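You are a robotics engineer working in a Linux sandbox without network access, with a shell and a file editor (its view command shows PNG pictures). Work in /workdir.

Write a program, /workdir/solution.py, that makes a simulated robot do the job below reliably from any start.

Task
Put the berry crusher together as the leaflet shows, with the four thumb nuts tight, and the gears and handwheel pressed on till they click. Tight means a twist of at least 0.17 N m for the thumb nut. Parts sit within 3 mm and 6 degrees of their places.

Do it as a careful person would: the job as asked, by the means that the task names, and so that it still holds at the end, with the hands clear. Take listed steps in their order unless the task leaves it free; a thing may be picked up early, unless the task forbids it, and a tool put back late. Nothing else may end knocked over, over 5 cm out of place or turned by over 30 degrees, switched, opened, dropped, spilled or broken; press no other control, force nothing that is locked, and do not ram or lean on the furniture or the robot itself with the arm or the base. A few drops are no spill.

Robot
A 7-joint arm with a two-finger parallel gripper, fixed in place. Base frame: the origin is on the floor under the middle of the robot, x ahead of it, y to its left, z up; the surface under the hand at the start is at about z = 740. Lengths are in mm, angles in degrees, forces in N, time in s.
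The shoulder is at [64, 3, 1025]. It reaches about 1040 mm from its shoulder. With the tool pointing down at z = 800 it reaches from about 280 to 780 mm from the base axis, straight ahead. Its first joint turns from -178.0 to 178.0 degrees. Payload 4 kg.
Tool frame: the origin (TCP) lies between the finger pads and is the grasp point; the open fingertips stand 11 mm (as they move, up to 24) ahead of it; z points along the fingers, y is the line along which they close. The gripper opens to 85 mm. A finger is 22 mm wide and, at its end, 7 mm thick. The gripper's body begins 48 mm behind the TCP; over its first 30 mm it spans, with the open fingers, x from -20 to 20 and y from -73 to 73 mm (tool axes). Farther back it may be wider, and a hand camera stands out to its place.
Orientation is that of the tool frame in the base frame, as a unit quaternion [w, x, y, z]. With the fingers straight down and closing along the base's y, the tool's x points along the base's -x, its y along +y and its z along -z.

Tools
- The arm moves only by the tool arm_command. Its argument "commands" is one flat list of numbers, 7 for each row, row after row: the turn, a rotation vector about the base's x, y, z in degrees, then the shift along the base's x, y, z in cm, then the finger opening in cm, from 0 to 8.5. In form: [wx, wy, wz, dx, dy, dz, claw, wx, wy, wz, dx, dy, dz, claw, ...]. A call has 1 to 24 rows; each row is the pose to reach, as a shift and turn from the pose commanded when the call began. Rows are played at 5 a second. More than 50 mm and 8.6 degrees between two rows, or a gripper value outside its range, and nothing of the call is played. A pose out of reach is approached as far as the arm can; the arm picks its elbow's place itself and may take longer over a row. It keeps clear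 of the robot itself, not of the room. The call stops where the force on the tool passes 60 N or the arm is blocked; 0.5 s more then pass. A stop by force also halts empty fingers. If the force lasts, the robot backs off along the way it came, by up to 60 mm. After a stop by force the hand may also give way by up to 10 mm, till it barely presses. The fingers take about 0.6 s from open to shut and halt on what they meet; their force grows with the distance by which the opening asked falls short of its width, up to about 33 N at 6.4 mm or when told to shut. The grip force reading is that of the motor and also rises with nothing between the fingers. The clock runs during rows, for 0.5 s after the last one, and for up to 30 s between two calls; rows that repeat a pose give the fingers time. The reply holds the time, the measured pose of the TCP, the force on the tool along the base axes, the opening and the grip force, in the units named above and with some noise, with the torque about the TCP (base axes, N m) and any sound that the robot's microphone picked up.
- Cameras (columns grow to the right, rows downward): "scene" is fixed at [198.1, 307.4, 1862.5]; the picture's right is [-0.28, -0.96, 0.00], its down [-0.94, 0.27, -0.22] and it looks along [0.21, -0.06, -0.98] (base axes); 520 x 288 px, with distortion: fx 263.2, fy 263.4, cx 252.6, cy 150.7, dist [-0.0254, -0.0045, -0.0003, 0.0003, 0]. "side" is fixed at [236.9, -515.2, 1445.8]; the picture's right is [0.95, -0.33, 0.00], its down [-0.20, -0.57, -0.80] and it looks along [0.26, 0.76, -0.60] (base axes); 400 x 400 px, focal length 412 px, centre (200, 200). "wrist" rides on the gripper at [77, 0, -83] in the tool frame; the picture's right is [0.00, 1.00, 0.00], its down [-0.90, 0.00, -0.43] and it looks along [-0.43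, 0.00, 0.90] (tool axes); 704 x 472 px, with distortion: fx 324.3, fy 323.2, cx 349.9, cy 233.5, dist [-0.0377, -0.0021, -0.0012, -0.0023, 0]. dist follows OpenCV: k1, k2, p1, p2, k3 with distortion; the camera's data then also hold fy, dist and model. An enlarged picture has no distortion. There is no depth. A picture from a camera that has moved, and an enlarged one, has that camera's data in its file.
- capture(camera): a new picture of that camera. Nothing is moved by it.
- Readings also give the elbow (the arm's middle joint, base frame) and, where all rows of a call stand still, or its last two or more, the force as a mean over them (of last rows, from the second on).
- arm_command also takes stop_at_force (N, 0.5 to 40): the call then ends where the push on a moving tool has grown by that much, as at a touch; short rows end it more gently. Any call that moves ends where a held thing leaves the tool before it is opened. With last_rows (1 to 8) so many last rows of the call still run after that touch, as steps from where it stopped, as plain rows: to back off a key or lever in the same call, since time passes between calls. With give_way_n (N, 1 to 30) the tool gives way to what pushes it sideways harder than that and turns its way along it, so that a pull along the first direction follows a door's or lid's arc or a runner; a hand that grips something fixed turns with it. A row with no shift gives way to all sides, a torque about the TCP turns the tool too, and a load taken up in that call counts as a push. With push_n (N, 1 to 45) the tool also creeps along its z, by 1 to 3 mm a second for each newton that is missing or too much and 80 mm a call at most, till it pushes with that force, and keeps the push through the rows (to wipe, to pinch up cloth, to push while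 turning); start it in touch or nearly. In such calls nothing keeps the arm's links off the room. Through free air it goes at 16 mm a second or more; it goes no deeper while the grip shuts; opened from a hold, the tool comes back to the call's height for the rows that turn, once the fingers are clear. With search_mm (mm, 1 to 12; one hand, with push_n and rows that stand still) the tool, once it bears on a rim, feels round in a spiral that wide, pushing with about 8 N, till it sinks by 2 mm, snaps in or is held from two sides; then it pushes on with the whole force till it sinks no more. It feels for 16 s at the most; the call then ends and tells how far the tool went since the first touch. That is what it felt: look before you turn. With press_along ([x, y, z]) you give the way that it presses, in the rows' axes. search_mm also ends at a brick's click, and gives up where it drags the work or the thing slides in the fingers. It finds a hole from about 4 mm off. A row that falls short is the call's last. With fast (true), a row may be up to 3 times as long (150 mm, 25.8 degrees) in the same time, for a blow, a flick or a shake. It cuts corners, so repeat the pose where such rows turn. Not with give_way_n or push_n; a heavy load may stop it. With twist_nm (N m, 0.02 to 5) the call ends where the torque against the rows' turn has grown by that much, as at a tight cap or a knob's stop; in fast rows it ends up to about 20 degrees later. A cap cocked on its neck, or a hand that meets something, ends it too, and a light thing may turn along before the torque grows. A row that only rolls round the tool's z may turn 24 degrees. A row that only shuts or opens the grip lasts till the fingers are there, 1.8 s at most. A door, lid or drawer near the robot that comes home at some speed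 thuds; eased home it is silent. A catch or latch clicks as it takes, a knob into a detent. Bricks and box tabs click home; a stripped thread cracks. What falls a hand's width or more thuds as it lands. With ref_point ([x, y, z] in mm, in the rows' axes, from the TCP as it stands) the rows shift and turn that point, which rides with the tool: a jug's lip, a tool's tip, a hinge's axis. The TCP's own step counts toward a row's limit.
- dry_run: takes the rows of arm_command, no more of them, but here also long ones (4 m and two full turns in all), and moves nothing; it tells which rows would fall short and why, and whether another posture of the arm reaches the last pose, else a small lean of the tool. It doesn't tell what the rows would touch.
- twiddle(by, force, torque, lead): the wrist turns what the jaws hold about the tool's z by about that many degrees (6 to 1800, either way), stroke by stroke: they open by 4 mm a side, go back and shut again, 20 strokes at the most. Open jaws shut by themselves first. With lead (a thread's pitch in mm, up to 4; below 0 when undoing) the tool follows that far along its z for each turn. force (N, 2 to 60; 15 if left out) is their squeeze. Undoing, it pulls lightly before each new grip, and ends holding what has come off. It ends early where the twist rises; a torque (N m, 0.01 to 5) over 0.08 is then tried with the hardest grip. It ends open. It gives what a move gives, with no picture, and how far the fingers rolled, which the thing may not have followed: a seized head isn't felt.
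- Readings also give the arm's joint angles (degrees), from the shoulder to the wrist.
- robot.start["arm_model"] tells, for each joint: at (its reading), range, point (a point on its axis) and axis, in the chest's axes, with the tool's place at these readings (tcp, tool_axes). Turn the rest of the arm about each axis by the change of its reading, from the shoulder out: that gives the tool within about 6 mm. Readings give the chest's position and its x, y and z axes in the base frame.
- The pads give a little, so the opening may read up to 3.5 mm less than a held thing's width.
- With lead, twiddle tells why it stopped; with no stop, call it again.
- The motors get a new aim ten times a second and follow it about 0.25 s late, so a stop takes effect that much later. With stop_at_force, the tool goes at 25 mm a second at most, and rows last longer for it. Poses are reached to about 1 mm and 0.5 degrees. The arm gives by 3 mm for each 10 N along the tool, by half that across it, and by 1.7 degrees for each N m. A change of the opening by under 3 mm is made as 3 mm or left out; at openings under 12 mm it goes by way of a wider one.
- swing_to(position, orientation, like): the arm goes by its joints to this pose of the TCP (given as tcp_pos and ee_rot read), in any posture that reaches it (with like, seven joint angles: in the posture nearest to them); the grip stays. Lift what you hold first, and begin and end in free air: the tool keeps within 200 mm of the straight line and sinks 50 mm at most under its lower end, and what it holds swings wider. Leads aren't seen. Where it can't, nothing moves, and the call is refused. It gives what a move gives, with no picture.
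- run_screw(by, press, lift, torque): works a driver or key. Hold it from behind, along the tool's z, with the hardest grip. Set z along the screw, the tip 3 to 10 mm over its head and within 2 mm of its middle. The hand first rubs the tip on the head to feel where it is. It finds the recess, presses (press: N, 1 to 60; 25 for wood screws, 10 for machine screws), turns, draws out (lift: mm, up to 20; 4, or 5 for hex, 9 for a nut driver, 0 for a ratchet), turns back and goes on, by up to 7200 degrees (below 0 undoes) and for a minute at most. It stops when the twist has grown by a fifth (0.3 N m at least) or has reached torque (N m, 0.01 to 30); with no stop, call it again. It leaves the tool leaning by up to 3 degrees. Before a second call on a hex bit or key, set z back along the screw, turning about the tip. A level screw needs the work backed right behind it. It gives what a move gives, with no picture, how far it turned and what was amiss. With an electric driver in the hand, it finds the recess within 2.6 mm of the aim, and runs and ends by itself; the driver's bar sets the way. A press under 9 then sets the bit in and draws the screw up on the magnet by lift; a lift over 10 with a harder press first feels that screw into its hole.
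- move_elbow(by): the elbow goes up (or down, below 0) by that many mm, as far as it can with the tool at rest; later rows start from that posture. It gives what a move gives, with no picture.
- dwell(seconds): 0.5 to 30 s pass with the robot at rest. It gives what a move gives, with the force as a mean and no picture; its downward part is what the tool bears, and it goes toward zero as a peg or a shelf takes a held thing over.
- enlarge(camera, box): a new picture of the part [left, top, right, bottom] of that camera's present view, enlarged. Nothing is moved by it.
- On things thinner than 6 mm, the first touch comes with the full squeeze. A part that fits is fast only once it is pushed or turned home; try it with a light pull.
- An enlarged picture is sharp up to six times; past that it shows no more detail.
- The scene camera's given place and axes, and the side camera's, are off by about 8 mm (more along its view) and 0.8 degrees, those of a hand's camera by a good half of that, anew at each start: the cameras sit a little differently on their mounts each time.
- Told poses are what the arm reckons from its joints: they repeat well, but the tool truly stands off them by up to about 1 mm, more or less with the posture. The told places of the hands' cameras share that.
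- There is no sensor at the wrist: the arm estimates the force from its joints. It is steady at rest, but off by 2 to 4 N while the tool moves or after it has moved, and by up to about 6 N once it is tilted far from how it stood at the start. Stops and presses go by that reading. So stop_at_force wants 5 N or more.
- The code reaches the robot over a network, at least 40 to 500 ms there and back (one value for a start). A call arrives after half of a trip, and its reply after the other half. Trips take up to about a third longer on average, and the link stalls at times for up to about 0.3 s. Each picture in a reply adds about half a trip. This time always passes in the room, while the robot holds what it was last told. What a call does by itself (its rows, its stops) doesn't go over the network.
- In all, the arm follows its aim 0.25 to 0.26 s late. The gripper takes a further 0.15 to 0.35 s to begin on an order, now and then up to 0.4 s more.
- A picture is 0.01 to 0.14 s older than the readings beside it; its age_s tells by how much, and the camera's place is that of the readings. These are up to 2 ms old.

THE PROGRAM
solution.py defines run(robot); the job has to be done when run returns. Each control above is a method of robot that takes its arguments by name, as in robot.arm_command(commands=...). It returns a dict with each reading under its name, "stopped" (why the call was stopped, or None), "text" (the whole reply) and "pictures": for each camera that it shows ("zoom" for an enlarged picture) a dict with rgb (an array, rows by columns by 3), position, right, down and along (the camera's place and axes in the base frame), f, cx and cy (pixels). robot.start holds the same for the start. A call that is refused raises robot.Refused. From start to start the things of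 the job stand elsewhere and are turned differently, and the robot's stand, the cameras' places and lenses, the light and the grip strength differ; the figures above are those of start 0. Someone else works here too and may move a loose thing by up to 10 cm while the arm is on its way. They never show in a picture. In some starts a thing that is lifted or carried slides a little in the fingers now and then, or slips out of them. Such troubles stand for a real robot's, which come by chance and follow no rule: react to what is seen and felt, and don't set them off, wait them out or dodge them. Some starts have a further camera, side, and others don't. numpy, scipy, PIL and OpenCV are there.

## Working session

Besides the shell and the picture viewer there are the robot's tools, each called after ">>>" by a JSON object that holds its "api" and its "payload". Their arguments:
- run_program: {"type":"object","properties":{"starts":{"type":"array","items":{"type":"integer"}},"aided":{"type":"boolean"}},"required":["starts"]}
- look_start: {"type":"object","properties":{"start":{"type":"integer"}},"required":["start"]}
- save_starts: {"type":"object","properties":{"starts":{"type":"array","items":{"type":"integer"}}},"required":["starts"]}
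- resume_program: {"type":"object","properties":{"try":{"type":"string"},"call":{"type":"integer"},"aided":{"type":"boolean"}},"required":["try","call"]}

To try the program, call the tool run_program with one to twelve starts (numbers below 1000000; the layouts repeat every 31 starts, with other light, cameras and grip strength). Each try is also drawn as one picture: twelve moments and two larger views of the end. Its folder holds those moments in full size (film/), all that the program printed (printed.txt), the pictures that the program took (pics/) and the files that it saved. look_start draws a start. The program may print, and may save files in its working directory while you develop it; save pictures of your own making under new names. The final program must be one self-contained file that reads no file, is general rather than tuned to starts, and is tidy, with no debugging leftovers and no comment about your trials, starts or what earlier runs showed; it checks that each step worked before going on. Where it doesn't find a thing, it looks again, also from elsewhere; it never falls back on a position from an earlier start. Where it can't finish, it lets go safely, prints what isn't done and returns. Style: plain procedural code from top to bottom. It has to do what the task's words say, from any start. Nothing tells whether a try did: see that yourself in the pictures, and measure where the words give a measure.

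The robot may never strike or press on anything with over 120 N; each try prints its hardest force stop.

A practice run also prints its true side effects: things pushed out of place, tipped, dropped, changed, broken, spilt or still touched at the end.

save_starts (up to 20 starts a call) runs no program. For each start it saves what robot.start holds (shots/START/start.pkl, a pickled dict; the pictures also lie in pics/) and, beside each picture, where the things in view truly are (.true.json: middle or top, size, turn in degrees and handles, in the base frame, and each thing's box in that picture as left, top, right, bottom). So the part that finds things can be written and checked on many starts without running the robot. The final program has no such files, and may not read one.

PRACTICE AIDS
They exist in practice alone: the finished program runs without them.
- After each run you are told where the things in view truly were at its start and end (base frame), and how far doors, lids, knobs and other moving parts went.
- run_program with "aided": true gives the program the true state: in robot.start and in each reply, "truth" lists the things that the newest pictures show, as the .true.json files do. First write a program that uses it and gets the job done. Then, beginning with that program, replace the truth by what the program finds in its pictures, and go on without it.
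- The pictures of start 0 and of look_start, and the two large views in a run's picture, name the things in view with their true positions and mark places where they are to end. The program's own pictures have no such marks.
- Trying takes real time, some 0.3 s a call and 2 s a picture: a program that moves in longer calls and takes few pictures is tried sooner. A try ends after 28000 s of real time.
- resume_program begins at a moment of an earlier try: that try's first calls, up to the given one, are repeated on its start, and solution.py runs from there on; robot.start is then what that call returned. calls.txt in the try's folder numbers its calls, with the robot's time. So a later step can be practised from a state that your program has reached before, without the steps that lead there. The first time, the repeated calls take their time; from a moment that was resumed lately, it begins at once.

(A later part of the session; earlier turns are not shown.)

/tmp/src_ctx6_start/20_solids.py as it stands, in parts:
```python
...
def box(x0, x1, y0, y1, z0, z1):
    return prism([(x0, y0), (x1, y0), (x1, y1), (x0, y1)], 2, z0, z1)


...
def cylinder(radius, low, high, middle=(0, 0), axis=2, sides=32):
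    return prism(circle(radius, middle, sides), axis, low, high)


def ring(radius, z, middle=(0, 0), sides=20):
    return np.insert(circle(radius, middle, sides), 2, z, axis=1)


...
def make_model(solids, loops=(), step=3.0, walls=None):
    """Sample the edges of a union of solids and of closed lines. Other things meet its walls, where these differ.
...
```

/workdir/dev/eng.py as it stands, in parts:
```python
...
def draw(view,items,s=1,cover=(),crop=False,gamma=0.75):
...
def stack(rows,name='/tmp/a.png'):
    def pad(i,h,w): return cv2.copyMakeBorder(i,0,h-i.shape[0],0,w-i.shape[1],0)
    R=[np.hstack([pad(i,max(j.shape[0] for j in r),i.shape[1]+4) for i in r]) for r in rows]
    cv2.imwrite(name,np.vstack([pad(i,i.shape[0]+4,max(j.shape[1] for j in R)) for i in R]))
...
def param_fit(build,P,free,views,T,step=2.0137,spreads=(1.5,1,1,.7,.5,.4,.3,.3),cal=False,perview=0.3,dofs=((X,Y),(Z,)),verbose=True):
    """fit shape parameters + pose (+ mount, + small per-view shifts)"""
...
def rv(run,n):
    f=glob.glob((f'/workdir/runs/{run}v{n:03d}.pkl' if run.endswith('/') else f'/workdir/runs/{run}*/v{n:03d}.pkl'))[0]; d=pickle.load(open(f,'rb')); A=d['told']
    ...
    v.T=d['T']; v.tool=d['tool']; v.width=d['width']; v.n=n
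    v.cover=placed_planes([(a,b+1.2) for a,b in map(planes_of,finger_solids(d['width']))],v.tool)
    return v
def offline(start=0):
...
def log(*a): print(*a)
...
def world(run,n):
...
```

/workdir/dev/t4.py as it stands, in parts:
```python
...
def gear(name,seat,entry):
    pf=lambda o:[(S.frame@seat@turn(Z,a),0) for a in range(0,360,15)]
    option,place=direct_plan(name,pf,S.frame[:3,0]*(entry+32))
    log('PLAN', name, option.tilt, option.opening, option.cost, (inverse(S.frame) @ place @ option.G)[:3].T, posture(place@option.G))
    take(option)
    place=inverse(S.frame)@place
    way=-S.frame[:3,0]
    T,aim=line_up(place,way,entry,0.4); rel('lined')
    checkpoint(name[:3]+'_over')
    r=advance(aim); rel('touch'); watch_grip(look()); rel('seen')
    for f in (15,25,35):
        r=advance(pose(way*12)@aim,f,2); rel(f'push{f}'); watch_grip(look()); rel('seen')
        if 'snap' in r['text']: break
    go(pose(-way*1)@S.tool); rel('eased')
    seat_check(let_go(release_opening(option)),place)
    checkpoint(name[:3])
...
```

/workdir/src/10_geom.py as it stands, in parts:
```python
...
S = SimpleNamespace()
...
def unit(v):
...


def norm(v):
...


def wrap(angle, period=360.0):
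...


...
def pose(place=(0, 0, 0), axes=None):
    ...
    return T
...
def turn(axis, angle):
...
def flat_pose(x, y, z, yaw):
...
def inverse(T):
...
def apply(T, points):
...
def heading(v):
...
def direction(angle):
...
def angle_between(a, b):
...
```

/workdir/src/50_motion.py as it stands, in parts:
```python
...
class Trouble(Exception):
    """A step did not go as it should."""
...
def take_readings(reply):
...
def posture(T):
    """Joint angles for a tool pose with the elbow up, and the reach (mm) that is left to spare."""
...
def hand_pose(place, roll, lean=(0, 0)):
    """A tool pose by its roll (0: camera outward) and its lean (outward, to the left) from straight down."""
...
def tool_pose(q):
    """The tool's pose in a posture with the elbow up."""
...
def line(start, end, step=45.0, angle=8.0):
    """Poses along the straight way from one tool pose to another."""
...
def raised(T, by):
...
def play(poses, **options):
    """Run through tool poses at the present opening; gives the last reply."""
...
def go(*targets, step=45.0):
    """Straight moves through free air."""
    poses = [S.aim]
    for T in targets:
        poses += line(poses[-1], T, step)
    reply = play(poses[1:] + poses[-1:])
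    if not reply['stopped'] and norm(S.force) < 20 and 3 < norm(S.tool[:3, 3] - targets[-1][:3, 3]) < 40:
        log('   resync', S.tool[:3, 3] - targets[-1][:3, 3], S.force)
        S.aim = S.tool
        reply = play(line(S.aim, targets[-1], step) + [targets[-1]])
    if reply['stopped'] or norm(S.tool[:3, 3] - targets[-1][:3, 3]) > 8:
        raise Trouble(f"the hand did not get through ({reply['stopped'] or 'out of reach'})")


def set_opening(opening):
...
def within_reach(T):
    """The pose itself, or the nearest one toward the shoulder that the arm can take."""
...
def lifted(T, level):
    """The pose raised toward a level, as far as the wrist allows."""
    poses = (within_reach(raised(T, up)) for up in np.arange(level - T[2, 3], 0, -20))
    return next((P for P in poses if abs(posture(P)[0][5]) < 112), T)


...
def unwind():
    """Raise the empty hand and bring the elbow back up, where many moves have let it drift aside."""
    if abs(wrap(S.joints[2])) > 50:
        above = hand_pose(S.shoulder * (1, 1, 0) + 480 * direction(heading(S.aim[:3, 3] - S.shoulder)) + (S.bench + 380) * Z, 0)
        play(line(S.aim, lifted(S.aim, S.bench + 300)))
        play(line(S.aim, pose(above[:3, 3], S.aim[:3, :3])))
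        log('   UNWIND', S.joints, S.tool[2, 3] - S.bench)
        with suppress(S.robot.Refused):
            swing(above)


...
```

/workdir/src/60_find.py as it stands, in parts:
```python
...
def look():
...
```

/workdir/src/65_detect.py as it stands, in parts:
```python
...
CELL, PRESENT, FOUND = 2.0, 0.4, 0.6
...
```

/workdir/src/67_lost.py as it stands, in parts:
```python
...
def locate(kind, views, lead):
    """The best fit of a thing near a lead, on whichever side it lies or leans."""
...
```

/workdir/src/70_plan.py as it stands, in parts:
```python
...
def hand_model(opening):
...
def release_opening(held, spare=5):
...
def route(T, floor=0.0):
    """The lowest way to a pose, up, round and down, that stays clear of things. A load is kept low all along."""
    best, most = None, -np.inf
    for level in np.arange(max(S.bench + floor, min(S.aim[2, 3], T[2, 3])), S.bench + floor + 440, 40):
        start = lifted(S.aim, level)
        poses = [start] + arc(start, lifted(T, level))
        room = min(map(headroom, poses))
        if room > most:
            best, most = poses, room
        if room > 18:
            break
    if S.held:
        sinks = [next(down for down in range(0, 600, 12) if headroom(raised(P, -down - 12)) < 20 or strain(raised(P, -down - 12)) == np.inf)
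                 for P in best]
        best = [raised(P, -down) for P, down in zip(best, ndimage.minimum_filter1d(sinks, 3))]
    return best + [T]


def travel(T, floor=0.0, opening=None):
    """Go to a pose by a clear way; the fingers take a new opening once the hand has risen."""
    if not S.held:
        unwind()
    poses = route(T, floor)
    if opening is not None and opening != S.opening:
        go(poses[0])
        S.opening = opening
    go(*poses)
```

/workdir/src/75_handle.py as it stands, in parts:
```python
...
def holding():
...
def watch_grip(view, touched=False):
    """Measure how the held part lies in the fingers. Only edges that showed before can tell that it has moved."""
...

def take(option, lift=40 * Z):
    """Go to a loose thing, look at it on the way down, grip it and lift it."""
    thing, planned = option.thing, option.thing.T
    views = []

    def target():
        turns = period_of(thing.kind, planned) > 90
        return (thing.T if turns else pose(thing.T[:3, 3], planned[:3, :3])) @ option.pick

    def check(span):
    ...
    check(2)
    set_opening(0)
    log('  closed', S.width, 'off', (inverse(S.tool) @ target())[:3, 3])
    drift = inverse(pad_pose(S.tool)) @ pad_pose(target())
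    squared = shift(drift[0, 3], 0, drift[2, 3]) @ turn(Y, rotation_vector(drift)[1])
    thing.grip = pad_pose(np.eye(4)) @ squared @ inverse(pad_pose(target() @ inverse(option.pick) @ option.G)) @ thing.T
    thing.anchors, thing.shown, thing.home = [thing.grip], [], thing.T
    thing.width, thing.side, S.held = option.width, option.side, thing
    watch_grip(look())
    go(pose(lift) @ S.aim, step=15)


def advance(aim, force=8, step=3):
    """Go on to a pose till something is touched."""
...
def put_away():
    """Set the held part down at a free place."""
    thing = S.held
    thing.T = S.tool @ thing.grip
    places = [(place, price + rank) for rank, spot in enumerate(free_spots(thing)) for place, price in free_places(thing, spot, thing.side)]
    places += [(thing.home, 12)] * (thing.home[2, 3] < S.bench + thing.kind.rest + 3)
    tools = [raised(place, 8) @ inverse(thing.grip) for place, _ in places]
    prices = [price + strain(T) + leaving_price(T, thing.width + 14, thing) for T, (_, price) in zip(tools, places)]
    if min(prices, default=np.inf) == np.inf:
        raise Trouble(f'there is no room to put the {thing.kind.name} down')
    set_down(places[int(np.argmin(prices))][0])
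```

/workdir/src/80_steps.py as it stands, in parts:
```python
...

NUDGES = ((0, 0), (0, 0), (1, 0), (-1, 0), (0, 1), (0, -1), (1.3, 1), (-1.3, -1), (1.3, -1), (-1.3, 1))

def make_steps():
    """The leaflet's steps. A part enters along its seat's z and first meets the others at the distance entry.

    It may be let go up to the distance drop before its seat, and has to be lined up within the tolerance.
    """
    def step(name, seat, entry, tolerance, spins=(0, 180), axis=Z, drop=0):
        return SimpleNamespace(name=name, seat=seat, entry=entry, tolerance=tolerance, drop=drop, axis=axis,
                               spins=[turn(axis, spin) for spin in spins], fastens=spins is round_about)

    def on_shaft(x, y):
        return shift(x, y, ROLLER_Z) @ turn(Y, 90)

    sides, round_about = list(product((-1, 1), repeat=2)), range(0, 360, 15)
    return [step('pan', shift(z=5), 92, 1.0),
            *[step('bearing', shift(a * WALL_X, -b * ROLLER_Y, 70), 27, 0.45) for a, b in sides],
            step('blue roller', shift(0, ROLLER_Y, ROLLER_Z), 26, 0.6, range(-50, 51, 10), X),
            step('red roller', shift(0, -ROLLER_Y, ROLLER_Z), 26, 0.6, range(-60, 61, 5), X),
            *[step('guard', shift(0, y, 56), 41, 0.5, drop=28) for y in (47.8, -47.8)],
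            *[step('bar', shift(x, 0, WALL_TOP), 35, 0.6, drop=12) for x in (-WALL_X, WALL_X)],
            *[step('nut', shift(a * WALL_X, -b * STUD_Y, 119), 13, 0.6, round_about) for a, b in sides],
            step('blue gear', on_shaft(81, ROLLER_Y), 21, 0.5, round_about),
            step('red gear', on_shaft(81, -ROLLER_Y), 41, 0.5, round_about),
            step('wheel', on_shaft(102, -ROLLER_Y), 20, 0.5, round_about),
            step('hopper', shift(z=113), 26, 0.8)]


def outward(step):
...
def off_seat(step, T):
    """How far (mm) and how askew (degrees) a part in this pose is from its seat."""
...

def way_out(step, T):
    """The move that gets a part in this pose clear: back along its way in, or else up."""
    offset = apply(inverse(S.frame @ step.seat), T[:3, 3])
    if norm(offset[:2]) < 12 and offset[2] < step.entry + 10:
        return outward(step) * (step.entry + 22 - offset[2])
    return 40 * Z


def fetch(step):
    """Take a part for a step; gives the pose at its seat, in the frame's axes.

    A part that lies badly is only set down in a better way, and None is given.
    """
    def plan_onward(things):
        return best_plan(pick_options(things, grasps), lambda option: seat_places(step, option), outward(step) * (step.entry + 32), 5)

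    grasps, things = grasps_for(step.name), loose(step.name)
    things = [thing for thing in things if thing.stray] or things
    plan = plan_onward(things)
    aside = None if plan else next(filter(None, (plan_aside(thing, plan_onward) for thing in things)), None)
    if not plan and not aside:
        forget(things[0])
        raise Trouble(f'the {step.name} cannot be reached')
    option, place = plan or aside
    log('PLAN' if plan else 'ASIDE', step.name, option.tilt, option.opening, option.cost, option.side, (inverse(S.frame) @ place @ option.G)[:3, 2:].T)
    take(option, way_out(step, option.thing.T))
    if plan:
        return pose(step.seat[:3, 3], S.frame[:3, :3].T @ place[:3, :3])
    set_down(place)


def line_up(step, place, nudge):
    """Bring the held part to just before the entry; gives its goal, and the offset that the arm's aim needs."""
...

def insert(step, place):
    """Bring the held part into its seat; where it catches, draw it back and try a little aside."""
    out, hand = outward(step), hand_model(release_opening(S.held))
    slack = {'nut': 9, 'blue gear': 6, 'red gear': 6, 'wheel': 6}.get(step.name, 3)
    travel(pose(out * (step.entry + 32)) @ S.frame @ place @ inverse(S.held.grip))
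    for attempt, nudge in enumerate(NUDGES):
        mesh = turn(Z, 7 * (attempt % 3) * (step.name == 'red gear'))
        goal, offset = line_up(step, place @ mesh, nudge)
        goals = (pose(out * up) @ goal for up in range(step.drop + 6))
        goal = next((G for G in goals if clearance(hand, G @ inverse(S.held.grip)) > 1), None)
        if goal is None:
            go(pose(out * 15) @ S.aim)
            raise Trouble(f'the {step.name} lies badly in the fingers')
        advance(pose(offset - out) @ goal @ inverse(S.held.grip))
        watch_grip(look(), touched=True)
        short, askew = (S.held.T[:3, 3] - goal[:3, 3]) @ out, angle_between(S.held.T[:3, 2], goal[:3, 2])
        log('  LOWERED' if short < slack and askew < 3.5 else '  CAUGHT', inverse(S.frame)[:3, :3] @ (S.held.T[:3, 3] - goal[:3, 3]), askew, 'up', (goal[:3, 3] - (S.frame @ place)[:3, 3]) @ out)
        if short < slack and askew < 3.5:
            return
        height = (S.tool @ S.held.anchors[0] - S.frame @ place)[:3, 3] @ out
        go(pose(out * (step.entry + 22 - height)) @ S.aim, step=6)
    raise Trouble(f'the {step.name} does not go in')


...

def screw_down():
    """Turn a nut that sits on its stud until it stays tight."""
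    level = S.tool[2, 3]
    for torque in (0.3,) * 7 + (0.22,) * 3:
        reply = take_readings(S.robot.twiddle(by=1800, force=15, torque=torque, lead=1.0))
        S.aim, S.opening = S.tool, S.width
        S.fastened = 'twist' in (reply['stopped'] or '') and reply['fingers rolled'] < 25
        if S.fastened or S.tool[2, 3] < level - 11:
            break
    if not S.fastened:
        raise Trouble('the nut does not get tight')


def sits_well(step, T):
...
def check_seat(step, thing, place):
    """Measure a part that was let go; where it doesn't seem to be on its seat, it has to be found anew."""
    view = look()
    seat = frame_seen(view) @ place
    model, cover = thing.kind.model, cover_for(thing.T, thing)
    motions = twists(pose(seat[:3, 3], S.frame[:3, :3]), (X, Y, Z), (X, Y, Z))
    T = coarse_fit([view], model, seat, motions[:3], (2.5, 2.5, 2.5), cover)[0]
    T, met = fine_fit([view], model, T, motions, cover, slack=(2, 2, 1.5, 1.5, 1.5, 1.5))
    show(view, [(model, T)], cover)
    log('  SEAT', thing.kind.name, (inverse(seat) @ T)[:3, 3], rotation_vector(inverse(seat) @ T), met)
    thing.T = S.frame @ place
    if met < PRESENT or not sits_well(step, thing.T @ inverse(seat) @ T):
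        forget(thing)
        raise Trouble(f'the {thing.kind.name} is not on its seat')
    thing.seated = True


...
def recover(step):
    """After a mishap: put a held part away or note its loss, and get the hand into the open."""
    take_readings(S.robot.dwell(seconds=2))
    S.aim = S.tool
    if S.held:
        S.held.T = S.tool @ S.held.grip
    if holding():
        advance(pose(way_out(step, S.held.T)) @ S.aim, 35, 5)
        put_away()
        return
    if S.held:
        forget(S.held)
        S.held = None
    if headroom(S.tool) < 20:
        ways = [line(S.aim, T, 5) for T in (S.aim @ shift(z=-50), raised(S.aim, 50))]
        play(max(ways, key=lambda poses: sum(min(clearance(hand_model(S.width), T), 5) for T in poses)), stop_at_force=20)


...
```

```bash
cd /workdir && cp -r src /tmp/src_ctx7_start && python3 - <<'E'
import re
def sub(f,a,b):
    s=open(f).read(); assert s.count(a)==1,(f,a,s.count(a)); open(f,'w').write(s.replace(a,b))
f='src/50_motion.py'
sub(f,'''    reply = play(poses[1:] + poses[-1:])
    if not reply['stopped'] and norm(S.force) < 20 and 3 < norm(S.tool[:3, 3] - targets[-1][:3, 3]) < 40:
        log('   resync', S.tool[:3, 3] - targets[-1][:3, 3], S.force)
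        S.aim = S.tool
        reply = play(line(S.aim, targets[-1], step) + [targets[-1]])
    if reply['stopped'] or norm(S.tool[:3, 3] - targets[-1][:3, 3]) > 8:
''','''    goal, reply = poses[-1], play(poses[1:] + poses[-1:])
    for afresh in (False, True, False):
        if not reply['stopped'] and norm(S.force) < 20 and 3 < norm(S.tool[:3, 3] - goal[:3, 3]) < 40:
            log('   resync', afresh, S.tool[:3, 3] - goal[:3, 3], S.force)
            S.aim = S.tool if afresh else S.aim
            reply = play(line(S.aim, goal, step) + [goal] * 2)
    if reply['stopped'] or norm(S.tool[:3, 3] - goal[:3, 3]) > 10:
''')
sub(f,'''    """Straight moves through free air."""''','''    """Straight moves through free air; a hand that ends a little off is given time, then led on from where it is."""''')
sub(f,'''    """The pose raised toward a level, as far as the wrist allows."""
    poses = (within_reach(raised(T, up)) for up in np.arange(level - T[2, 3], 0, -20))
    return next((P for P in poses if abs(posture(P)[0][5]) < 112), T)
''','''    """The pose raised to a level, with the hand leaning back as far as the wrist needs."""
    for _ in range(4 if level > T[2, 3] else 0):
        q = posture(within_reach(raised(T, level - T[2, 3])))[0]
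        q[5] = min(q[5], 111)
        T = tool_pose(q)
    return T
''')
sub(f,'''    if abs(wrap(S.joints[2])) > 50:
        above = hand_pose(S.shoulder * (1, 1, 0) + 480 * direction(heading(S.aim[:3, 3] - S.shoulder)) + (S.bench + 380) * Z, 0)
        play(line(S.aim, lifted(S.aim, S.bench + 300)))
        play(line(S.aim, pose(above[:3, 3], S.aim[:3, :3])))
''','''    if abs(wrap(S.joints[2])) > 68:
        above = hand_pose(S.shoulder * (1, 1, 0) + 480 * direction(heading(S.aim[:3, 3] - S.shoulder)) + (S.bench + 380) * Z, 0)
        play(line(S.aim, lifted(S.aim, S.bench + 330)))
        if S.tool[2, 3] < S.bench + 280:
            play(line(S.aim, pose(above[:3, 3], S.aim[:3, :3])))
''')
f='src/70_plan.py'
sub(f,'''            break
    if S.held:
        sinks''','''            break
    if most < 0:
        raise Trouble('there is no clear way for the hand')
    if S.held:
        sinks''')
sub(f,'''        S.opening = opening
    go(*poses)
''','''        S.opening = opening
    go(*poses, step=25 if S.held else 45)
''')
f='src/75_handle.py'
sub(f,'''    places += [(thing.home, 12)] * (thing.home[2, 3] < S.bench + thing.kind.rest + 3)
''','''    if thing.home[2, 3] < S.bench + thing.kind.rest + 3:
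        places.append((thing.home, 12))
''')
f='src/80_steps.py'
sub(f,'''NUDGES = ((0, 0), (0, 0), (1, 0), (-1, 0), (0, 1), (0, -1), (1.3, 1), (-1.3, -1), (1.3, -1), (-1.3, 1))''',
'''NUDGES = 2 * np.array([(0, 0), (0, 0), (0, 1), (0, -1), (1, 0), (-1, 0), (1, 1), (-1, -1), (1, -1), (-1, 1)])''')
sub(f,'''        goal, offset = line_up(step, place @ mesh, nudge)''','''        goal, offset = line_up(step, place @ mesh, nudge * step.tolerance)''')
sub(f,'''    It may be let go up to the distance drop before its seat, and has to be lined up within the tolerance.
    """
    def step(name, seat, entry, tolerance, spins=(0, 180), axis=Z, drop=0):
        return SimpleNamespace(name=name, seat=seat, entry=entry, tolerance=tolerance, drop=drop, axis=axis,
                               spins=[turn(axis, spin) for spin in spins], fastens=spins is round_about)
''','''    It has to be lined up within the tolerance. It may be let go up to the distance drop before its seat,
    or has to be screwed or pressed on from the distance fastens.
    """
    def step(name, seat, entry, tolerance, spins=(0, 180), axis=Z, drop=0, fastens=0):
        return SimpleNamespace(name=name, seat=seat, entry=entry, tolerance=tolerance, drop=drop, axis=axis,
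                               spins=[turn(axis, spin) for spin in spins], fastens=fastens)
''')
sub(f,'''13, 0.6, round_about) for''','''13, 0.6, round_about, fastens=9) for''')
sub(f,'''21, 0.5, round_about),''','''21, 0.5, round_about, fastens=6),''')
sub(f,'''41, 0.5, round_about),''','''41, 0.5, round_about, fastens=6),''')
sub(f,'''20, 0.5, round_about),''','''20, 0.5, round_about, fastens=6),''')
sub(f,'''    out, hand = outward(step), hand_model(release_opening(S.held))
    slack = {'nut': 9, 'blue gear': 6, 'red gear': 6, 'wheel': 6}.get(step.name, 3)
''','''    out, hand, slack = outward(step), hand_model(release_opening(S.held)), step.fastens or 3
''')
sub(f,'''def way_out(step, T):
    """The move that gets a part in this pose clear: back along its way in, or else up."""
    offset = apply(inverse(S.frame @ step.seat), T[:3, 3])
''','''def is_started(step, T):
    """Whether a part in this pose is so far on its stud or shaft that it only has to be fastened."""
    distance, askew = off_seat(step, T)
    return distance < step.fastens and askew < 6 and norm(apply(inverse(S.frame @ step.seat), T[:3, 3])[:2]) < 3


def way_out(step, T):
    """The move that gets a part in this pose clear: back along its way in, or else up."""
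    offset = apply(inverse(S.frame @ step.seat), T[:3, 3])
''')
sub(f,'''    take(option, way_out(step, option.thing.T))
    if plan:
''','''    take(option)
    if not (plan and is_started(step, S.held.T)):
        go(pose(way_out(step, S.held.T)) @ S.aim, step=15)
    if plan:
''')
sub(f,'''    insert(step, place)
    if step.name == 'nut':
        screw_down()
''','''    if not is_started(step, S.tool @ S.held.grip):
        insert(step, place)
    if step.name == 'nut':
        screw_down(step)
''')
sub(f,'''def screw_down():
    """Turn a nut that sits on its stud until it stays tight."""
    level = S.tool[2, 3]
    for torque in (0.3,) * 7 + (0.22,) * 3:
        reply = take_readings(S.robot.twiddle(by=1800, force=15, torque=torque, lead=1.0))
        S.aim, S.opening = S.tool, S.width
        S.fastened = 'twist' in (reply['stopped'] or '') and reply['fingers rolled'] < 25
        if S.fastened or S.tool[2, 3] < level - 11:
            break
    if not S.fastened:
        raise Trouble('the nut does not get tight')
''','''def screw_down(step):
    """Turn a nut that sits on its stud until it stays tight. A hand that strays from it is brought back."""
    place = S.tool[:3, 3].copy()
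    lowest = place[2] - (S.held.T - S.frame @ step.seat)[2, 3]
    for torque in (0.3,) * 7 + (0.22,) * 3:
        reply = take_readings(S.robot.twiddle(by=1800, force=15, torque=torque, lead=1.0))
        S.aim, S.opening = S.tool, S.width
        S.fastened = 'twist' in (reply['stopped'] or '') and reply['fingers rolled'] < 25
        place[2] = max(place[2] - reply['fingers rolled'] / 360, lowest)
        log('  twiddled', S.tool[:3, 3] - place, S.force, S.width, angle_between(S.tool[:3, 2], -Z))
        if S.fastened:
            return
        if norm(S.tool[:3, 3] - place) > 2.5 or S.width < S.held.width:
            set_opening(S.held.width + 12)
            advance(flat_pose(*place, heading(S.tool[:3, 0])) @ turn(X, 180))
    raise Trouble('the nut does not get tight')
''')
sub(f,'''    thing.T = S.frame @ place
    if met < PRESENT or not sits_well(step, thing.T @ inverse(seat) @ T):
''','''    T[:3, 3] -= outward(step) * min(0, (T - seat)[:3, 3] @ outward(step))
    thing.T = S.frame @ place
    if met < PRESENT * thing.kind.plainness or not sits_well(step, thing.T @ inverse(seat) @ T):
''')
sub(f,'''    if holding():
        advance(pose(way_out(step, S.held.T)) @ S.aim, 35, 5)
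        put_away()
        return
    if S.held:
''','''    if holding() and not is_started(step, S.held.T):
        advance(pose(way_out(step, S.held.T)) @ S.aim, 35, 5)
        put_away()
        return
    if holding():
        set_opening(release_opening(S.held))
    if S.held:
''')
f='src/75_handle.py'
sub(f,'''def take(option, lift=40 * Z):
    """Go to a loose thing, look at it on the way down, grip it and lift it."""''','''def take(option):
    """Go to a loose thing, look at it on the way down and grip it."""''')
sub(f,'''    watch_grip(look())
    go(pose(lift) @ S.aim, step=15)
''','''    watch_grip(look())
''')
E
grep -n "take(" src/*.py dev/t5.py; cat dev/t5.py; cat dev/p4.py dev/p3.py dev/l3.py
```

```text
src/75_handle.py:89:def take(option):
src/80_steps.py:85:    take(option)
# injected drops
def drop_test(step, rng, fit, natural):
    kind = S.kinds[step.name]; state = {}
    def first():
        find_all(kind)
        place = fetch(step)
        if place is None: return 'more'
        state['place'] = place
    persist(first, step)
    thing = S.held
    T = pose(outward(step) * (step.entry + 32)) @ S.frame @ state['place'] @ inverse(thing.grip)
    if natural:
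        poses = [S.aim]
        for P in route(T): poses += line(poses[-1], P)
        n = int(rng.integers(max(2, len(poses) // 4), len(poses) - 1))
        rows = [[*rotation_vector(P[:3, :3] @ S.aim[:3, :3].T), *(P[:3, 3] - S.aim[:3, 3]) / 10, 0.0] for P in poses[1:n + 1]]
        play(poses[1:max(2, n - 3)]); S.opening = thing.width + 14; play(poses[max(2, n - 3):n + 2])
    else:
        for _ in range(300):
            spot = free_spots(thing)[int(rng.integers(3))]
            P = pose((*spot, S.bench + rng.uniform(45, 130)), rotation(unit(np.r_[rng.normal(size=2), 0]) * rng.uniform(35, 60)) @ rotation(Z * rng.uniform(0, 360))) @ inverse(thing.grip)
            if strain(P) < 1 and headroom(P) > 12: break
        travel(P); set_opening(thing.width + 20)
    log('## DROP', step.name, 'natural' if natural else 'tilted', apply(inverse(S.frame), (S.tool @ thing.grip)[:3, 3]))
    recover(step)
    if fit:
        fit_part(step)
    else:
        persist(first, step); put_away()
    log('## OK', step.name)
def run(robot):
    begin(robot); persist(calibrate); persist(survey); checkpoint('s0')
    rng = np.random.default_rng(int(abs(S.frame[0, 3]) * 3) + 1); steps = make_steps()
    for k, fit in ((1, True), (7, True), (9, True), (11, False), (int(rng.choice([15, 16])), False), (int(rng.choice([0, 5, 6, 17, 18])), False)):
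        try:
            S.shunned = []; S.fastened = False
            drop_test(steps[k], rng, fit, k in (0, 5, 6, 17, 18) or rng.random() < 0.35)
        except (Hopeless, Trouble) as t:
            log('## FAILED', steps[k].name, t); print('failed', steps[k].name, t)
            if S.held: set_opening(60); S.held = None
            S.kinds[steps[k].name].number -= missing(S.kinds[steps[k].name])
        checkpoint(f'd{k}')
    import resource; log('rss',resource.getrusage(resource.RUSAGE_SELF).ru_maxrss//1024)
# all normal plans from the checkpoints of a complete run
exec(open('dev/eng.py').read())
offline(0); steps=make_steps()
for run in sys.argv[1:]:
    out=[]; t=time.time()
    for k,step in enumerate(steps):
        try: load_ck(run,f's{k}')
        except IndexError: break
        S.shunned=[]
        plan=best_plan(pick_options(loose(step.name), grasps_for(step.name)), lambda option: seat_places(step, option), outward(step) * (step.entry + 32), 5)
        out.append(f'{step.name[:6]}:'+(f'{plan[0].tilt}/{plan[0].cost:.1f}' if plan else 'NONE'))
    print(run,round(time.time()-t),*out,flush=True)
# offline: plan the way from toppled poses to the seat
exec(open('dev/eng.py').read())
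offline(0); run=sys.argv[1]; rng=np.random.default_rng(int(sys.argv[2]))
steps=make_steps(); first={'bearing':1,'guard':7,'bar':9,'nut':11,'blue gear':15,'red gear':16}
for name in sys.argv[3:] or first:
    k=first[name]; step=steps[k]
    for side in ((Y,Z) if is_round(S.kinds[name]) else (Y,X,Z)[:2 if name=='guard' else 3]):
        load_ck(run,f's{k}'); thing=loose(name)[0]; kind=thing.kind
        for _ in range(200):
            p=apply(S.frame,(rng.uniform(-300,300),rng.uniform(-200,100),0)); T=flat_pose(*p,rng.uniform(0,360))@rest_pose(kind,side)
            if 380<norm(p[:2]-S.shoulder[:2])<680 and clearance(kind.model,T,thing)>5: break
        thing.T=T; grasps=grasps_for(name); t=time.time(); out=[]
        def plan_onward(things): return best_plan(pick_options(things, grasps), lambda option: seat_places(step, option), outward(step) * (step.entry + 32))
        for n in range(5):
            plan=plan_onward([thing])
            if plan: out.append(f'direct tilt {plan[0].tilt} lean {angle_between((thing.T@plan[0].pick)[:3,2],-Z):.0f}'); break
            a=plan_aside(thing,plan_onward)
            if not a: out.append('NONE'); break
            o,place=a; out.append(f'[t{o.tilt} w{o.width} c{o.cost:.1f} side{o.side.round(1)} lean {angle_between((thing.T@o.pick)[:3,2],-Z):.0f}>{angle_between((place@o.G)[:3,2],-Z):.0f} {fc(place)[:2]}]'); thing.T=place
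        print(name,side,fc(T)[:2],round(clearance(kind.model,T,thing)),round(time.time()-t),'s',*out,flush=True)
# replay the first inspect after each injected drop
exec(open('dev/eng.py').read())
import re
offline(0); ims=[]; want=sys.argv[1].split(',')
for st in sys.argv[2:]:
    run=f'021_start{st}'; L=open(f'runs/{run}/log.txt').read().split('\n')
    for i,l in enumerate(L):
        m=re.match(r'## DROP (.*) (natural|tilted) (\[.*\])',l)
        if not m or m[1] not in want: continue
        ns=[]
        for k in L[i+1:]:
            if k.strip().startswith('view'): ns.append(int(k.split()[1]))
            elif not k.strip().startswith(('>>','resync')): break
        ns=ns[:3]
        if len(ns)<3: continue
        world(run,ns[0]); S.held=None; S.last_seen={}; views=[rv(run,n) for n in ns]; kind=S.kinds[m[1]]; n0=list(S.things)
        views_round=lambda p: views
        G=pose(apply(S.frame,eval(m[3])),S.frame[:3,:3]); t=time.time(); lines=[]
        log=lambda *a: lines.append(' '.join(str(np.round(x,2)) if isinstance(x,(np.ndarray,float)) else str(x) for x in a))
        inspect(kind,G,FOUND)
        new=[t_ for t_ in S.things if not any(t_ is o for o in n0)]
        print(run,ns[0],m[1],round(time.time()-t),'s',[x for x in lines if x.startswith(('FOUND','   twins'))],'there',[float(x.split()[-1]) for x in lines if 'there' in x],flush=True)
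        if not any(t_.kind is kind for t_ in new): print(*[x[:200] for x in lines if 'locate' in x],sep='\n')
        for v in views[::2]:
            im=draw(v,[(t_.kind.model,t_.T) for t_ in new]); cv2.putText(im,f'{st}:{v.n}',(5,25),0,0.9,(0,255,255),2); ims.append(im)
grid_of(ims,4,440,300,f'/tmp/{want[0][:3]}.png')
```

```bash
cd /workdir && cat dev/raw.py dev/mont.py; awk '/view 211 /{p=1} p' runs/022_start43/log.txt | head -120 | cut -c1-260 | grep -v "^   view" | head -70
```

```text
# raw.py cols x0,y0,x1,y1 scale run:n,n,n ...
import sys,cv2,numpy as np,pickle,glob
cols=int(sys.argv[1]); x0,y0,x1,y1=map(int,sys.argv[2].split(',')); s=float(sys.argv[3]); ims=[]
for a in sys.argv[4:]:
    run,ns=a.split(':')
    for n in ns.split(','):
        d=pickle.load(open(sorted(glob.glob(f'/workdir/runs/{run}*/v{int(n):03d}.pkl'),key=len)[0],'rb')); i=cv2.imdecode(d['png'],1)[y0:y1,x0:x1,::-1]
        i=cv2.resize((255*(i/255.)**0.75).astype(np.uint8),None,fx=s,fy=s,interpolation=cv2.INTER_CUBIC if s>1 else cv2.INTER_AREA); cv2.putText(i,f'{run}:{n}',(3,14),0,0.45,(0,255,255),1); ims.append(i)
while len(ims)%cols: ims.append(ims[0]*0)
cv2.imwrite('/tmp/a.png',np.vstack([np.hstack(ims[i:i+cols]) for i in range(0,len(ims),cols)]))
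import sys,cv2,numpy as np
# mont.py cols cellw files...
cols=int(sys.argv[1]); w=int(sys.argv[2]); ims=[]
for f in sys.argv[3:]:
    i=cv2.imread(f)
    if i is None: continue
    h=int(w*472/704); s=min(w/i.shape[1],h/i.shape[0]); i=cv2.resize(i,(int(i.shape[1]*s),int(i.shape[0]*s)),interpolation=cv2.INTER_AREA)
    c=np.zeros((h,w,3),np.uint8); c[:i.shape[0],:i.shape[1]]=(255*(i/255.)**0.8).astype(np.uint8)
    cv2.putText(c,f.split('/')[-1][:-4],(3,14),0,0.5,(0,255,255),1); ims.append(c)
while len(ims)%cols: ims.append(ims[0]*0)
cv2.imwrite('/tmp/a.png',np.vstack([np.hstack(ims[i:i+cols]) for i in range(0,len(ims),cols)]))
  frame [-0.92, -0.55, 0.08] -0.11 0.83
  SEAT red gear [-0.01, 0.26, -0.21] [0.53, -0.04, -0.49] 0.99
== checkpoint s17 call 632 t 1777.5 j [-22.0, 81.0, -30.0, 63.0, -36.0, 89.0, 24.0]
PLAN wheel 22 39.4 0.88 [-0.0, -0.0, -1.0] [[-0.93, 0.36, -0.1], [135.19, -24.07, 90.19]]
  refit [-0.06, -0.37, 0.19] 0.99 z 0.19 met 0.86
  refit [0.12, 0.23, 0.15] 0.11 z 0.35 met 0.86
  refit [-0.09, -0.09, 0.05] -0.05 z 0.4 met 0.81
  closed 24.1 off [0.33, -0.09, 0.31]
  grip [-0.1, 0.3, -0.6] [-0.1, -0.1, -0.1] 0.84
   >> 644 arm_command stopped in row 13: the held thing left the tool; the commanded pose is now the measured one
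TROUBLE the hand did not get through (stopped in row 13: the held thing left the tool; the commanded pose is now the measured one) 0.0 [293.14, -23.41, 82.8]
   locate wheel [306.0, 8.0, 26.0] [(342, 0.84, [0.0, 0.0, 1.0]), (341, 0.84, [0.0, 0.0, 1.0]), (341, 0.84, [0.0, 0.0, 1.0]), (341, 0.84, [0.0, 0.0, 1.0])]
FOUND wheel [307.54, 8.75, 26.5] [0.0, 0.0, 1.0] 0.84
PLAN wheel -22 39.4 0.88 [-0.0, -0.0, -1.0] [[-0.93, 0.26, -0.26], [135.19, -23.38, 91.38]]
  refit [-0.49, -0.0, 0.05] -0.43 z 0.05 met 0.82
  refit [-0.14, -0.15, 0.02] 0.01 z 0.07 met 0.88
  refit [-0.1, -0.0, 0.12] -0.03 z 0.19 met 0.84
  closed 24.1 off [0.14, 0.31, -0.13]
  grip [-0.0, 0.1, -0.2] [-0.0, -0.1, 0.0] 0.86
   >> 664 arm_command stopped in row 19: the held thing left the tool; the commanded pose is now the measured one
TROUBLE the hand did not get through (stopped in row 19: the held thing left the tool; the commanded pose is now the measured one) 0.0 [186.42, -19.72, 87.9]
   locate wheel [150.0, 129.0, 26.0] [(7, 0.44, [0.3, -0.2, 0.9]), (5, 0.42, [0.2, -0.3, 0.9]), (2, 0.4, [0.1, -0.2, 1.0]), (0, 0.37, [0.0, -0.0, 1.0])]
   locate wheel [113.0, 106.0, 26.0] [(-12, 0.24, [0.4, 0.0, 0.9]), (-19, 0.21, [0.7, 0.1, 0.7]), (-20, 0.21, [0.3, 0.1, 0.9]), (-21, 0.21, [-0.2, 0.0, 1.0])]
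   locate wheel [180.0, -18.0, 86.0] [(-50, 0.16, [-0.3, -0.1, 1.0]), (-50, 0.16, [-0.3, 0.2, 1.0]), (-54, 0.15, [-0.2, 0.2, 1.0]), (-64, 0.14, [-0.0, -0.0, 1.0])]
   UNWIND [87.6, 32.7, -57.8, 62.0, 27.4, 98.0, 69.6] 379.5
   locate wheel [145.0, 134.0, 26.0] [(33, 0.51, [0.2, -0.2, 0.9]), (32, 0.5, [0.2, -0.3, 0.9]), (6, 0.42, [0.1, -0.2, 1.0]), (4, 0.4, [0.0, -0.2, 1.0])]
   locate wheel [152.0, 258.0, 26.0] [(1, 0.4, [-0.3, -0.1, 0.9]), (0, 0.35, [0.1, 0.0, 1.0]), (0, 0.35, [-0.4, 0.0, 0.9]), (0, 0.35, [-0.4, 0.0, 0.9])]
   locate wheel [148.0, 139.0, 53.0] [(157, 0.69, [0.2, -0.4, 0.9]), (33, 0.5, [0.2, -0.3, 0.9]), (12, 0.44, [0.1, -0.2, 1.0]), (2, 0.39, [0.1, -0.1, 1.0])]
FOUND wheel [136.04, 136.01, 44.94] [0.2, -0.44, 0.87] 0.69
ASIDE wheel 0 39.4 0.0 [-0.0, -0.0, -1.0] [[0.0, -0.0, -1.0], [230.0, -70.0, 30.77]]
  refit [-0.14, -0.2, -0.14] 1.28 z -0.14 met 0.63
  refit [-0.06, -0.02, -0.01] 1.12 z -0.14 met 0.6
  refit [1.02, -0.39, -0.03] 0.27 z -0.17 met 0.61
  closed 0.0 off [-0.56, -1.21, 3.62]
TROUBLE the wheel is not in the fingers 0.0 [134.31, 135.82, 52.3]
   resync [-0.73, 0.12, -4.6] [-0.3, -0.1, -0.5]
   locate wheel [155.0, 136.0, 26.0] [(38, 0.52, [0.2, -0.3, 0.9]), (37, 0.51, [0.2, -0.3, 0.9]), (19, 0.47, [0.1, -0.2, 1.0]), (14, 0.45, [0.1, -0.2, 1.0])]
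   locate wheel [149.0, 258.0, 26.0] [(-1, 0.32, [0.1, 0.0, 1.0]), (-1, 0.31, [-0.1, 0.0, 1.0]), (-1, 0.31, [0.1, 0.1, 1.0]), (-1, 0.31, [0.1, 0.1, 1.0])]
   locate wheel [138.0, 135.0, 45.0] [(35, 0.51, [0.2, -0.2, 0.9]), (32, 0.5, [0.3, -0.2, 0.9]), (19, 0.47, [0.2, -0.2, 1.0]), (18, 0.46, [0.1, -0.2, 1.0])]
   UNWIND [71.8, 31.6, -56.2, 62.6, 26.3, 97.3, 70.3] 380.9
   UNWIND [86.8, 32.9, -59.5, 62.5, 28.4, 98.1, 68.9] 379.9
   locate wheel [152.0, 136.0, 26.0] [(35, 0.51, [0.1, -0.3, 0.9]), (32, 0.5, [0.1, -0.3, 0.9]), (11, 0.44, [0.1, -0.2, 1.0]), (9, 0.43, [0.1, -0.2, 1.0])]
   locate wheel [152.0, 241.0, 26.0] [(0, 0.36, [0.0, 0.1, 1.0]), (0, 0.35, [0.1, 0.1, 1.0]), (0, 0.35, [0.1, 0.1, 1.0]), (0, 0.33, [0.1, 0.0, 1.0])]
   locate wheel [154.0, 142.0, 53.0] [(40, 0.52, [0.1, -0.3, 0.9]), (38, 0.52, [0.0, -0.3, 0.9]), (17, 0.46, [0.0, -0.2, 1.0]), (7, 0.42, [0.0, -0.1, 1.0])]
   locate wheel [163.0, 338.0, 53.0] [(-3, 0.23, [0.1, -0.5, 0.9]), (-3, 0.23, [-0.0, -0.6, 0.8]), (-3, 0.23, [-0.0, -0.6, 0.8]), (-4, 0.24, [0.0, -0.0, 1.0])]
   UNWIND [16.7, 25.7, -56.3, 71.9, 31.7, 88.9, 76.1] 381.1
   locate wheel [-22.0, 107.0, 26.0] [(-24, 0.13, [-0.3, 0.1, 1.0]), (-25, 0.13, [-0.1, 0.0, 1.0]), (-25, 0.09, [-0.3, 0.1, 0.9]), (-25, 0.09, [-0.3, 0.1, 0.9])]
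   locate wheel [-116.0, 38.0, 26.0] [(0, 0.31, [0.7, -0.2, 0.7]), (-4, 0.24, [0.4, -0.2, 0.9]), (-6, 0.22, [0.3, -0.2, 0.9]), (-6, 0.21, [0.4, -0.2, 0.9])]
   locate wheel [0.0, 0.0, 26.0] [(3, 0.5, [-0.1, -0.1, 1.0]), (2, 0.48, [-0.0, -0.1, 1.0]), (2, 0.47, [-0.1, -0.1, 1.0]), (1, 0.45, [-0.1, -0.1, 1.0])]
   locate wheel [152.0, 136.0, 26.0] [(29, 0.5, [0.2, -0.3, 0.9]), (21, 0.48, [0.2, -0.3, 0.9]), (9, 0.43, [0.1, -0.2, 1.0]), (9, 0.43, [0.0, -0.2, 1.0])]
   locate wheel [149.0, 246.0, 26.0] [(1, 0.39, [-0.0, -0.1, 1.0]), (0, 0.34, [0.3, -0.2, 0.9]), (0, 0.34, [0.3, -0.2, 0.9]), (0, 0.33, [0.3, 0.2, 0.9])]
   locate wheel [166.0, 146.0, 53.0] [(21, 0.47, [0.4, 0.0, 0.9]), (12, 0.44, [0.3, 0.0, 1.0]), (0, 0.34, [0.0, 0.0, 1.0]), (-1, 0.33, [-0.1, -0.0, 1.0])]
```

```bash
cd /workdir && awk '/view 211 /{p=1} p' runs/022_start43/log.txt | grep -E "view|TROUBLE|FOUND" | awk '{printf "%s ", ($1=="view"? $2: $1)}' | cut -c1-900; python3 dev/raw.py 3 0,0,704,472 0.7 022_start43:223,224,225,236,237,238
```

```text
211 212 213 214 215 TROUBLE 216 217 218 FOUND 219 220 221 222 TROUBLE 223 224 225 226 227 228 229 230 231 232 233 234 235 236 237 238 FOUND 239 240 241 242 TROUBLE 243 244 245 246 247 248 249 250 251 252 253 254 255 256 257 258 259 260 261 262 263 264 265 266 267 268 269 270 271 272 273 274 275 276 277 278 279 280 FOUND 281 282 283 284 TROUBLE 285 286 287 FOUND 288 289 290 291 TROUBLE 292 293 294 FOUND 295 296 297 298 TROUBLE 299 300 301 302 303 304 305 306 307 308 309 310 311 312 313 314 315 316 317 318 319 320 321 322 323 324 325 326 327 328 329 330 331 332 333 334 335 336 337 338 339 340 341 342 343 344 345 346 347 348 349 350 351 352 FOUND 353 354 355 356 TROUBLE 357 358 359 FOUND 360 361 362 363 TROUBLE 364 365 366 FOUND 367 368 369 370 TROUBLE 371 372 373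 FOUND 374 375 376 377 TROUBLE 378 379 380 FOUND 381 382 TROUBLE 383 384 385 FOUND 386 387 388 389 TROUBLE 390 391 392 FOUND 393 
```

View /tmp/a.png

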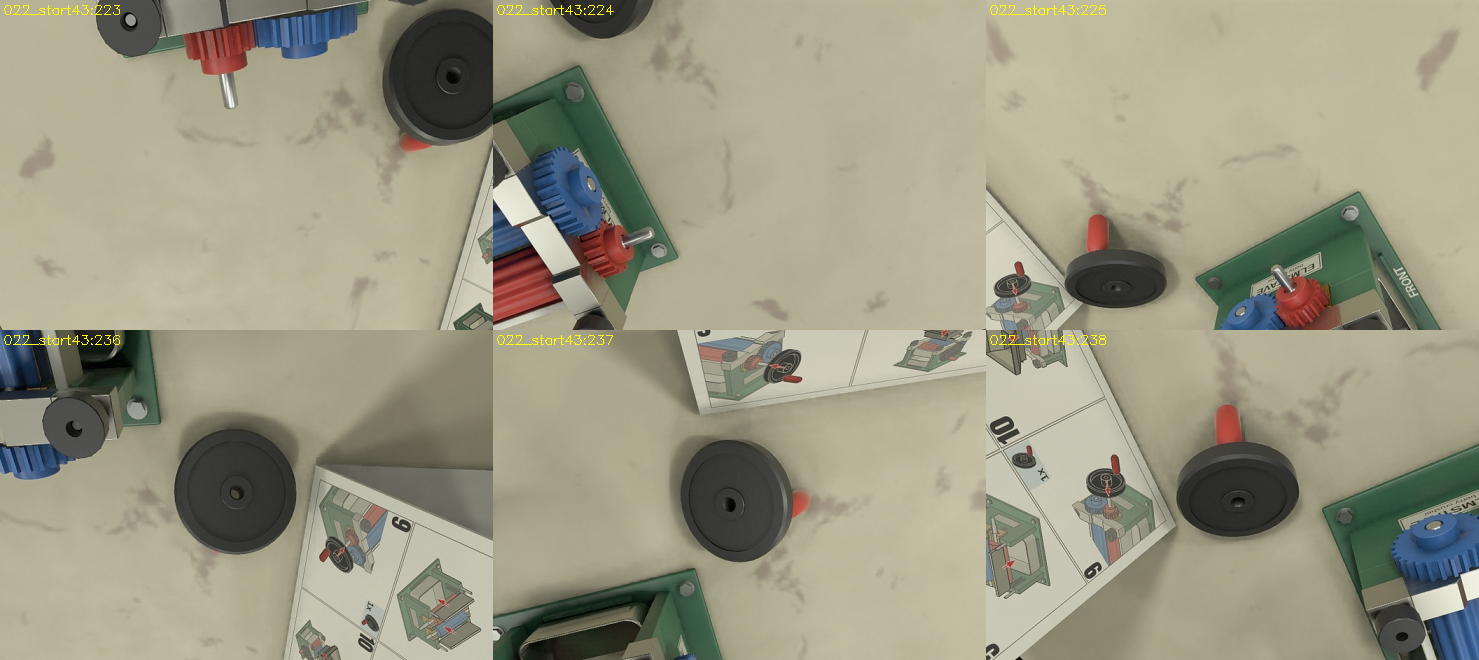

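```bash
cd /workdir && cat > dev/w1.py <<'E'
exec(open('dev/eng.py').read())
offline(0); run='022_start43'
world(run,236); S.held=None; views=[rv(run,n) for n in (236,237,238)]
def build(r=45.2,z0=1.5,z1=12,rb=43.4,ri=36.2,rh=11.7,zh=0.1,hr=9.1,h0=18,h1=48,h2=53,ht=6):
    wheel = [cylinder(r, z0, z1, sides=48), cylinder(11.7, 12, 21.8), cylinder(hr, h0, h1, (36, 0), sides=24),
             np.array([ring(hr, h1, (36, 0), 24), ring(ht, h2, (36, 0), 24)])]
    return wheel,[ring(4.2, 21.8), ring(36.2, 13.5, sides=48), ring(43.4, 13.5, sides=48),ring(rb,0,sides=48),ring(ri,0,sides=48),ring(rh,zh),ring(4.2,zh)]
kind=S.kinds['wheel']; kind.model=make_model(*build())
kind.sides=(-Z, unit([-0.47,0,0.88]), X)
t=time.time()
ev,T,met=locate(kind,views,pose(apply(S.frame,(140,135,30))))
print(ev,met,time.time()-t,T[2,:3],apply(T,kind.model.corners)[:,2].min()-S.bench)
P,T,m,off=param_fit(build,dict(r=45.2,z0=1.5,z1=12,rb=43.4,ri=36.2,rh=11.7,zh=0.1,hr=9.1,h0=18,h1=48,h2=53,ht=6),['z0','z1','rb','ri','rh','zh','hr','h1','h2'],views,T,dofs=((X,Y,Z),(X,Y,Z)))
print(T[2,:3],apply(T,m.corners)[:,2].min()-S.bench, apply(T,m.corners[:96])[:,2].min()-S.bench)
stack([[draw(v,[(m,T)],2,crop=True) for v in views],[draw(v,[(make_model([box(-50,50,-50,50,0,55)],step=200),T)],2,crop=True) for v in views]])
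E
python3 dev/w1.py
```

```text
   locate wheel [140. 135.  30.] [(318, 0.86, [0.5, -0.1, -0.9]), (318, 0.86, [0.5, -0.1, -0.9]), (302, 0.85, [0.5, -0.1, -0.9]), (289, 0.84, [0.5, 0.0, -0.9])]
318.0592554807337 0.8646290340884554 17.172226190567017 [ 0.47 -0.1  -0.88] 1.0471610532891873
{'z0': 2.27, 'z1': 13.1, 'rb': 43.24, 'ri': 36.26, 'rh': 11.57, 'zh': 1.22, 'hr': 8.84, 'h1': 50.76, 'h2': 54.48}
pose [649.55 347.51 772.28] -66.89 met [0.9  0.91 0.92] cal [0. 0. 0. 0. 0. 0.] off sd [0.01 0.01 0.   0.05 0.04 0.04]
[ 0.47 -0.1  -0.88] -1.3800493977109909 -0.7529745512978252
```

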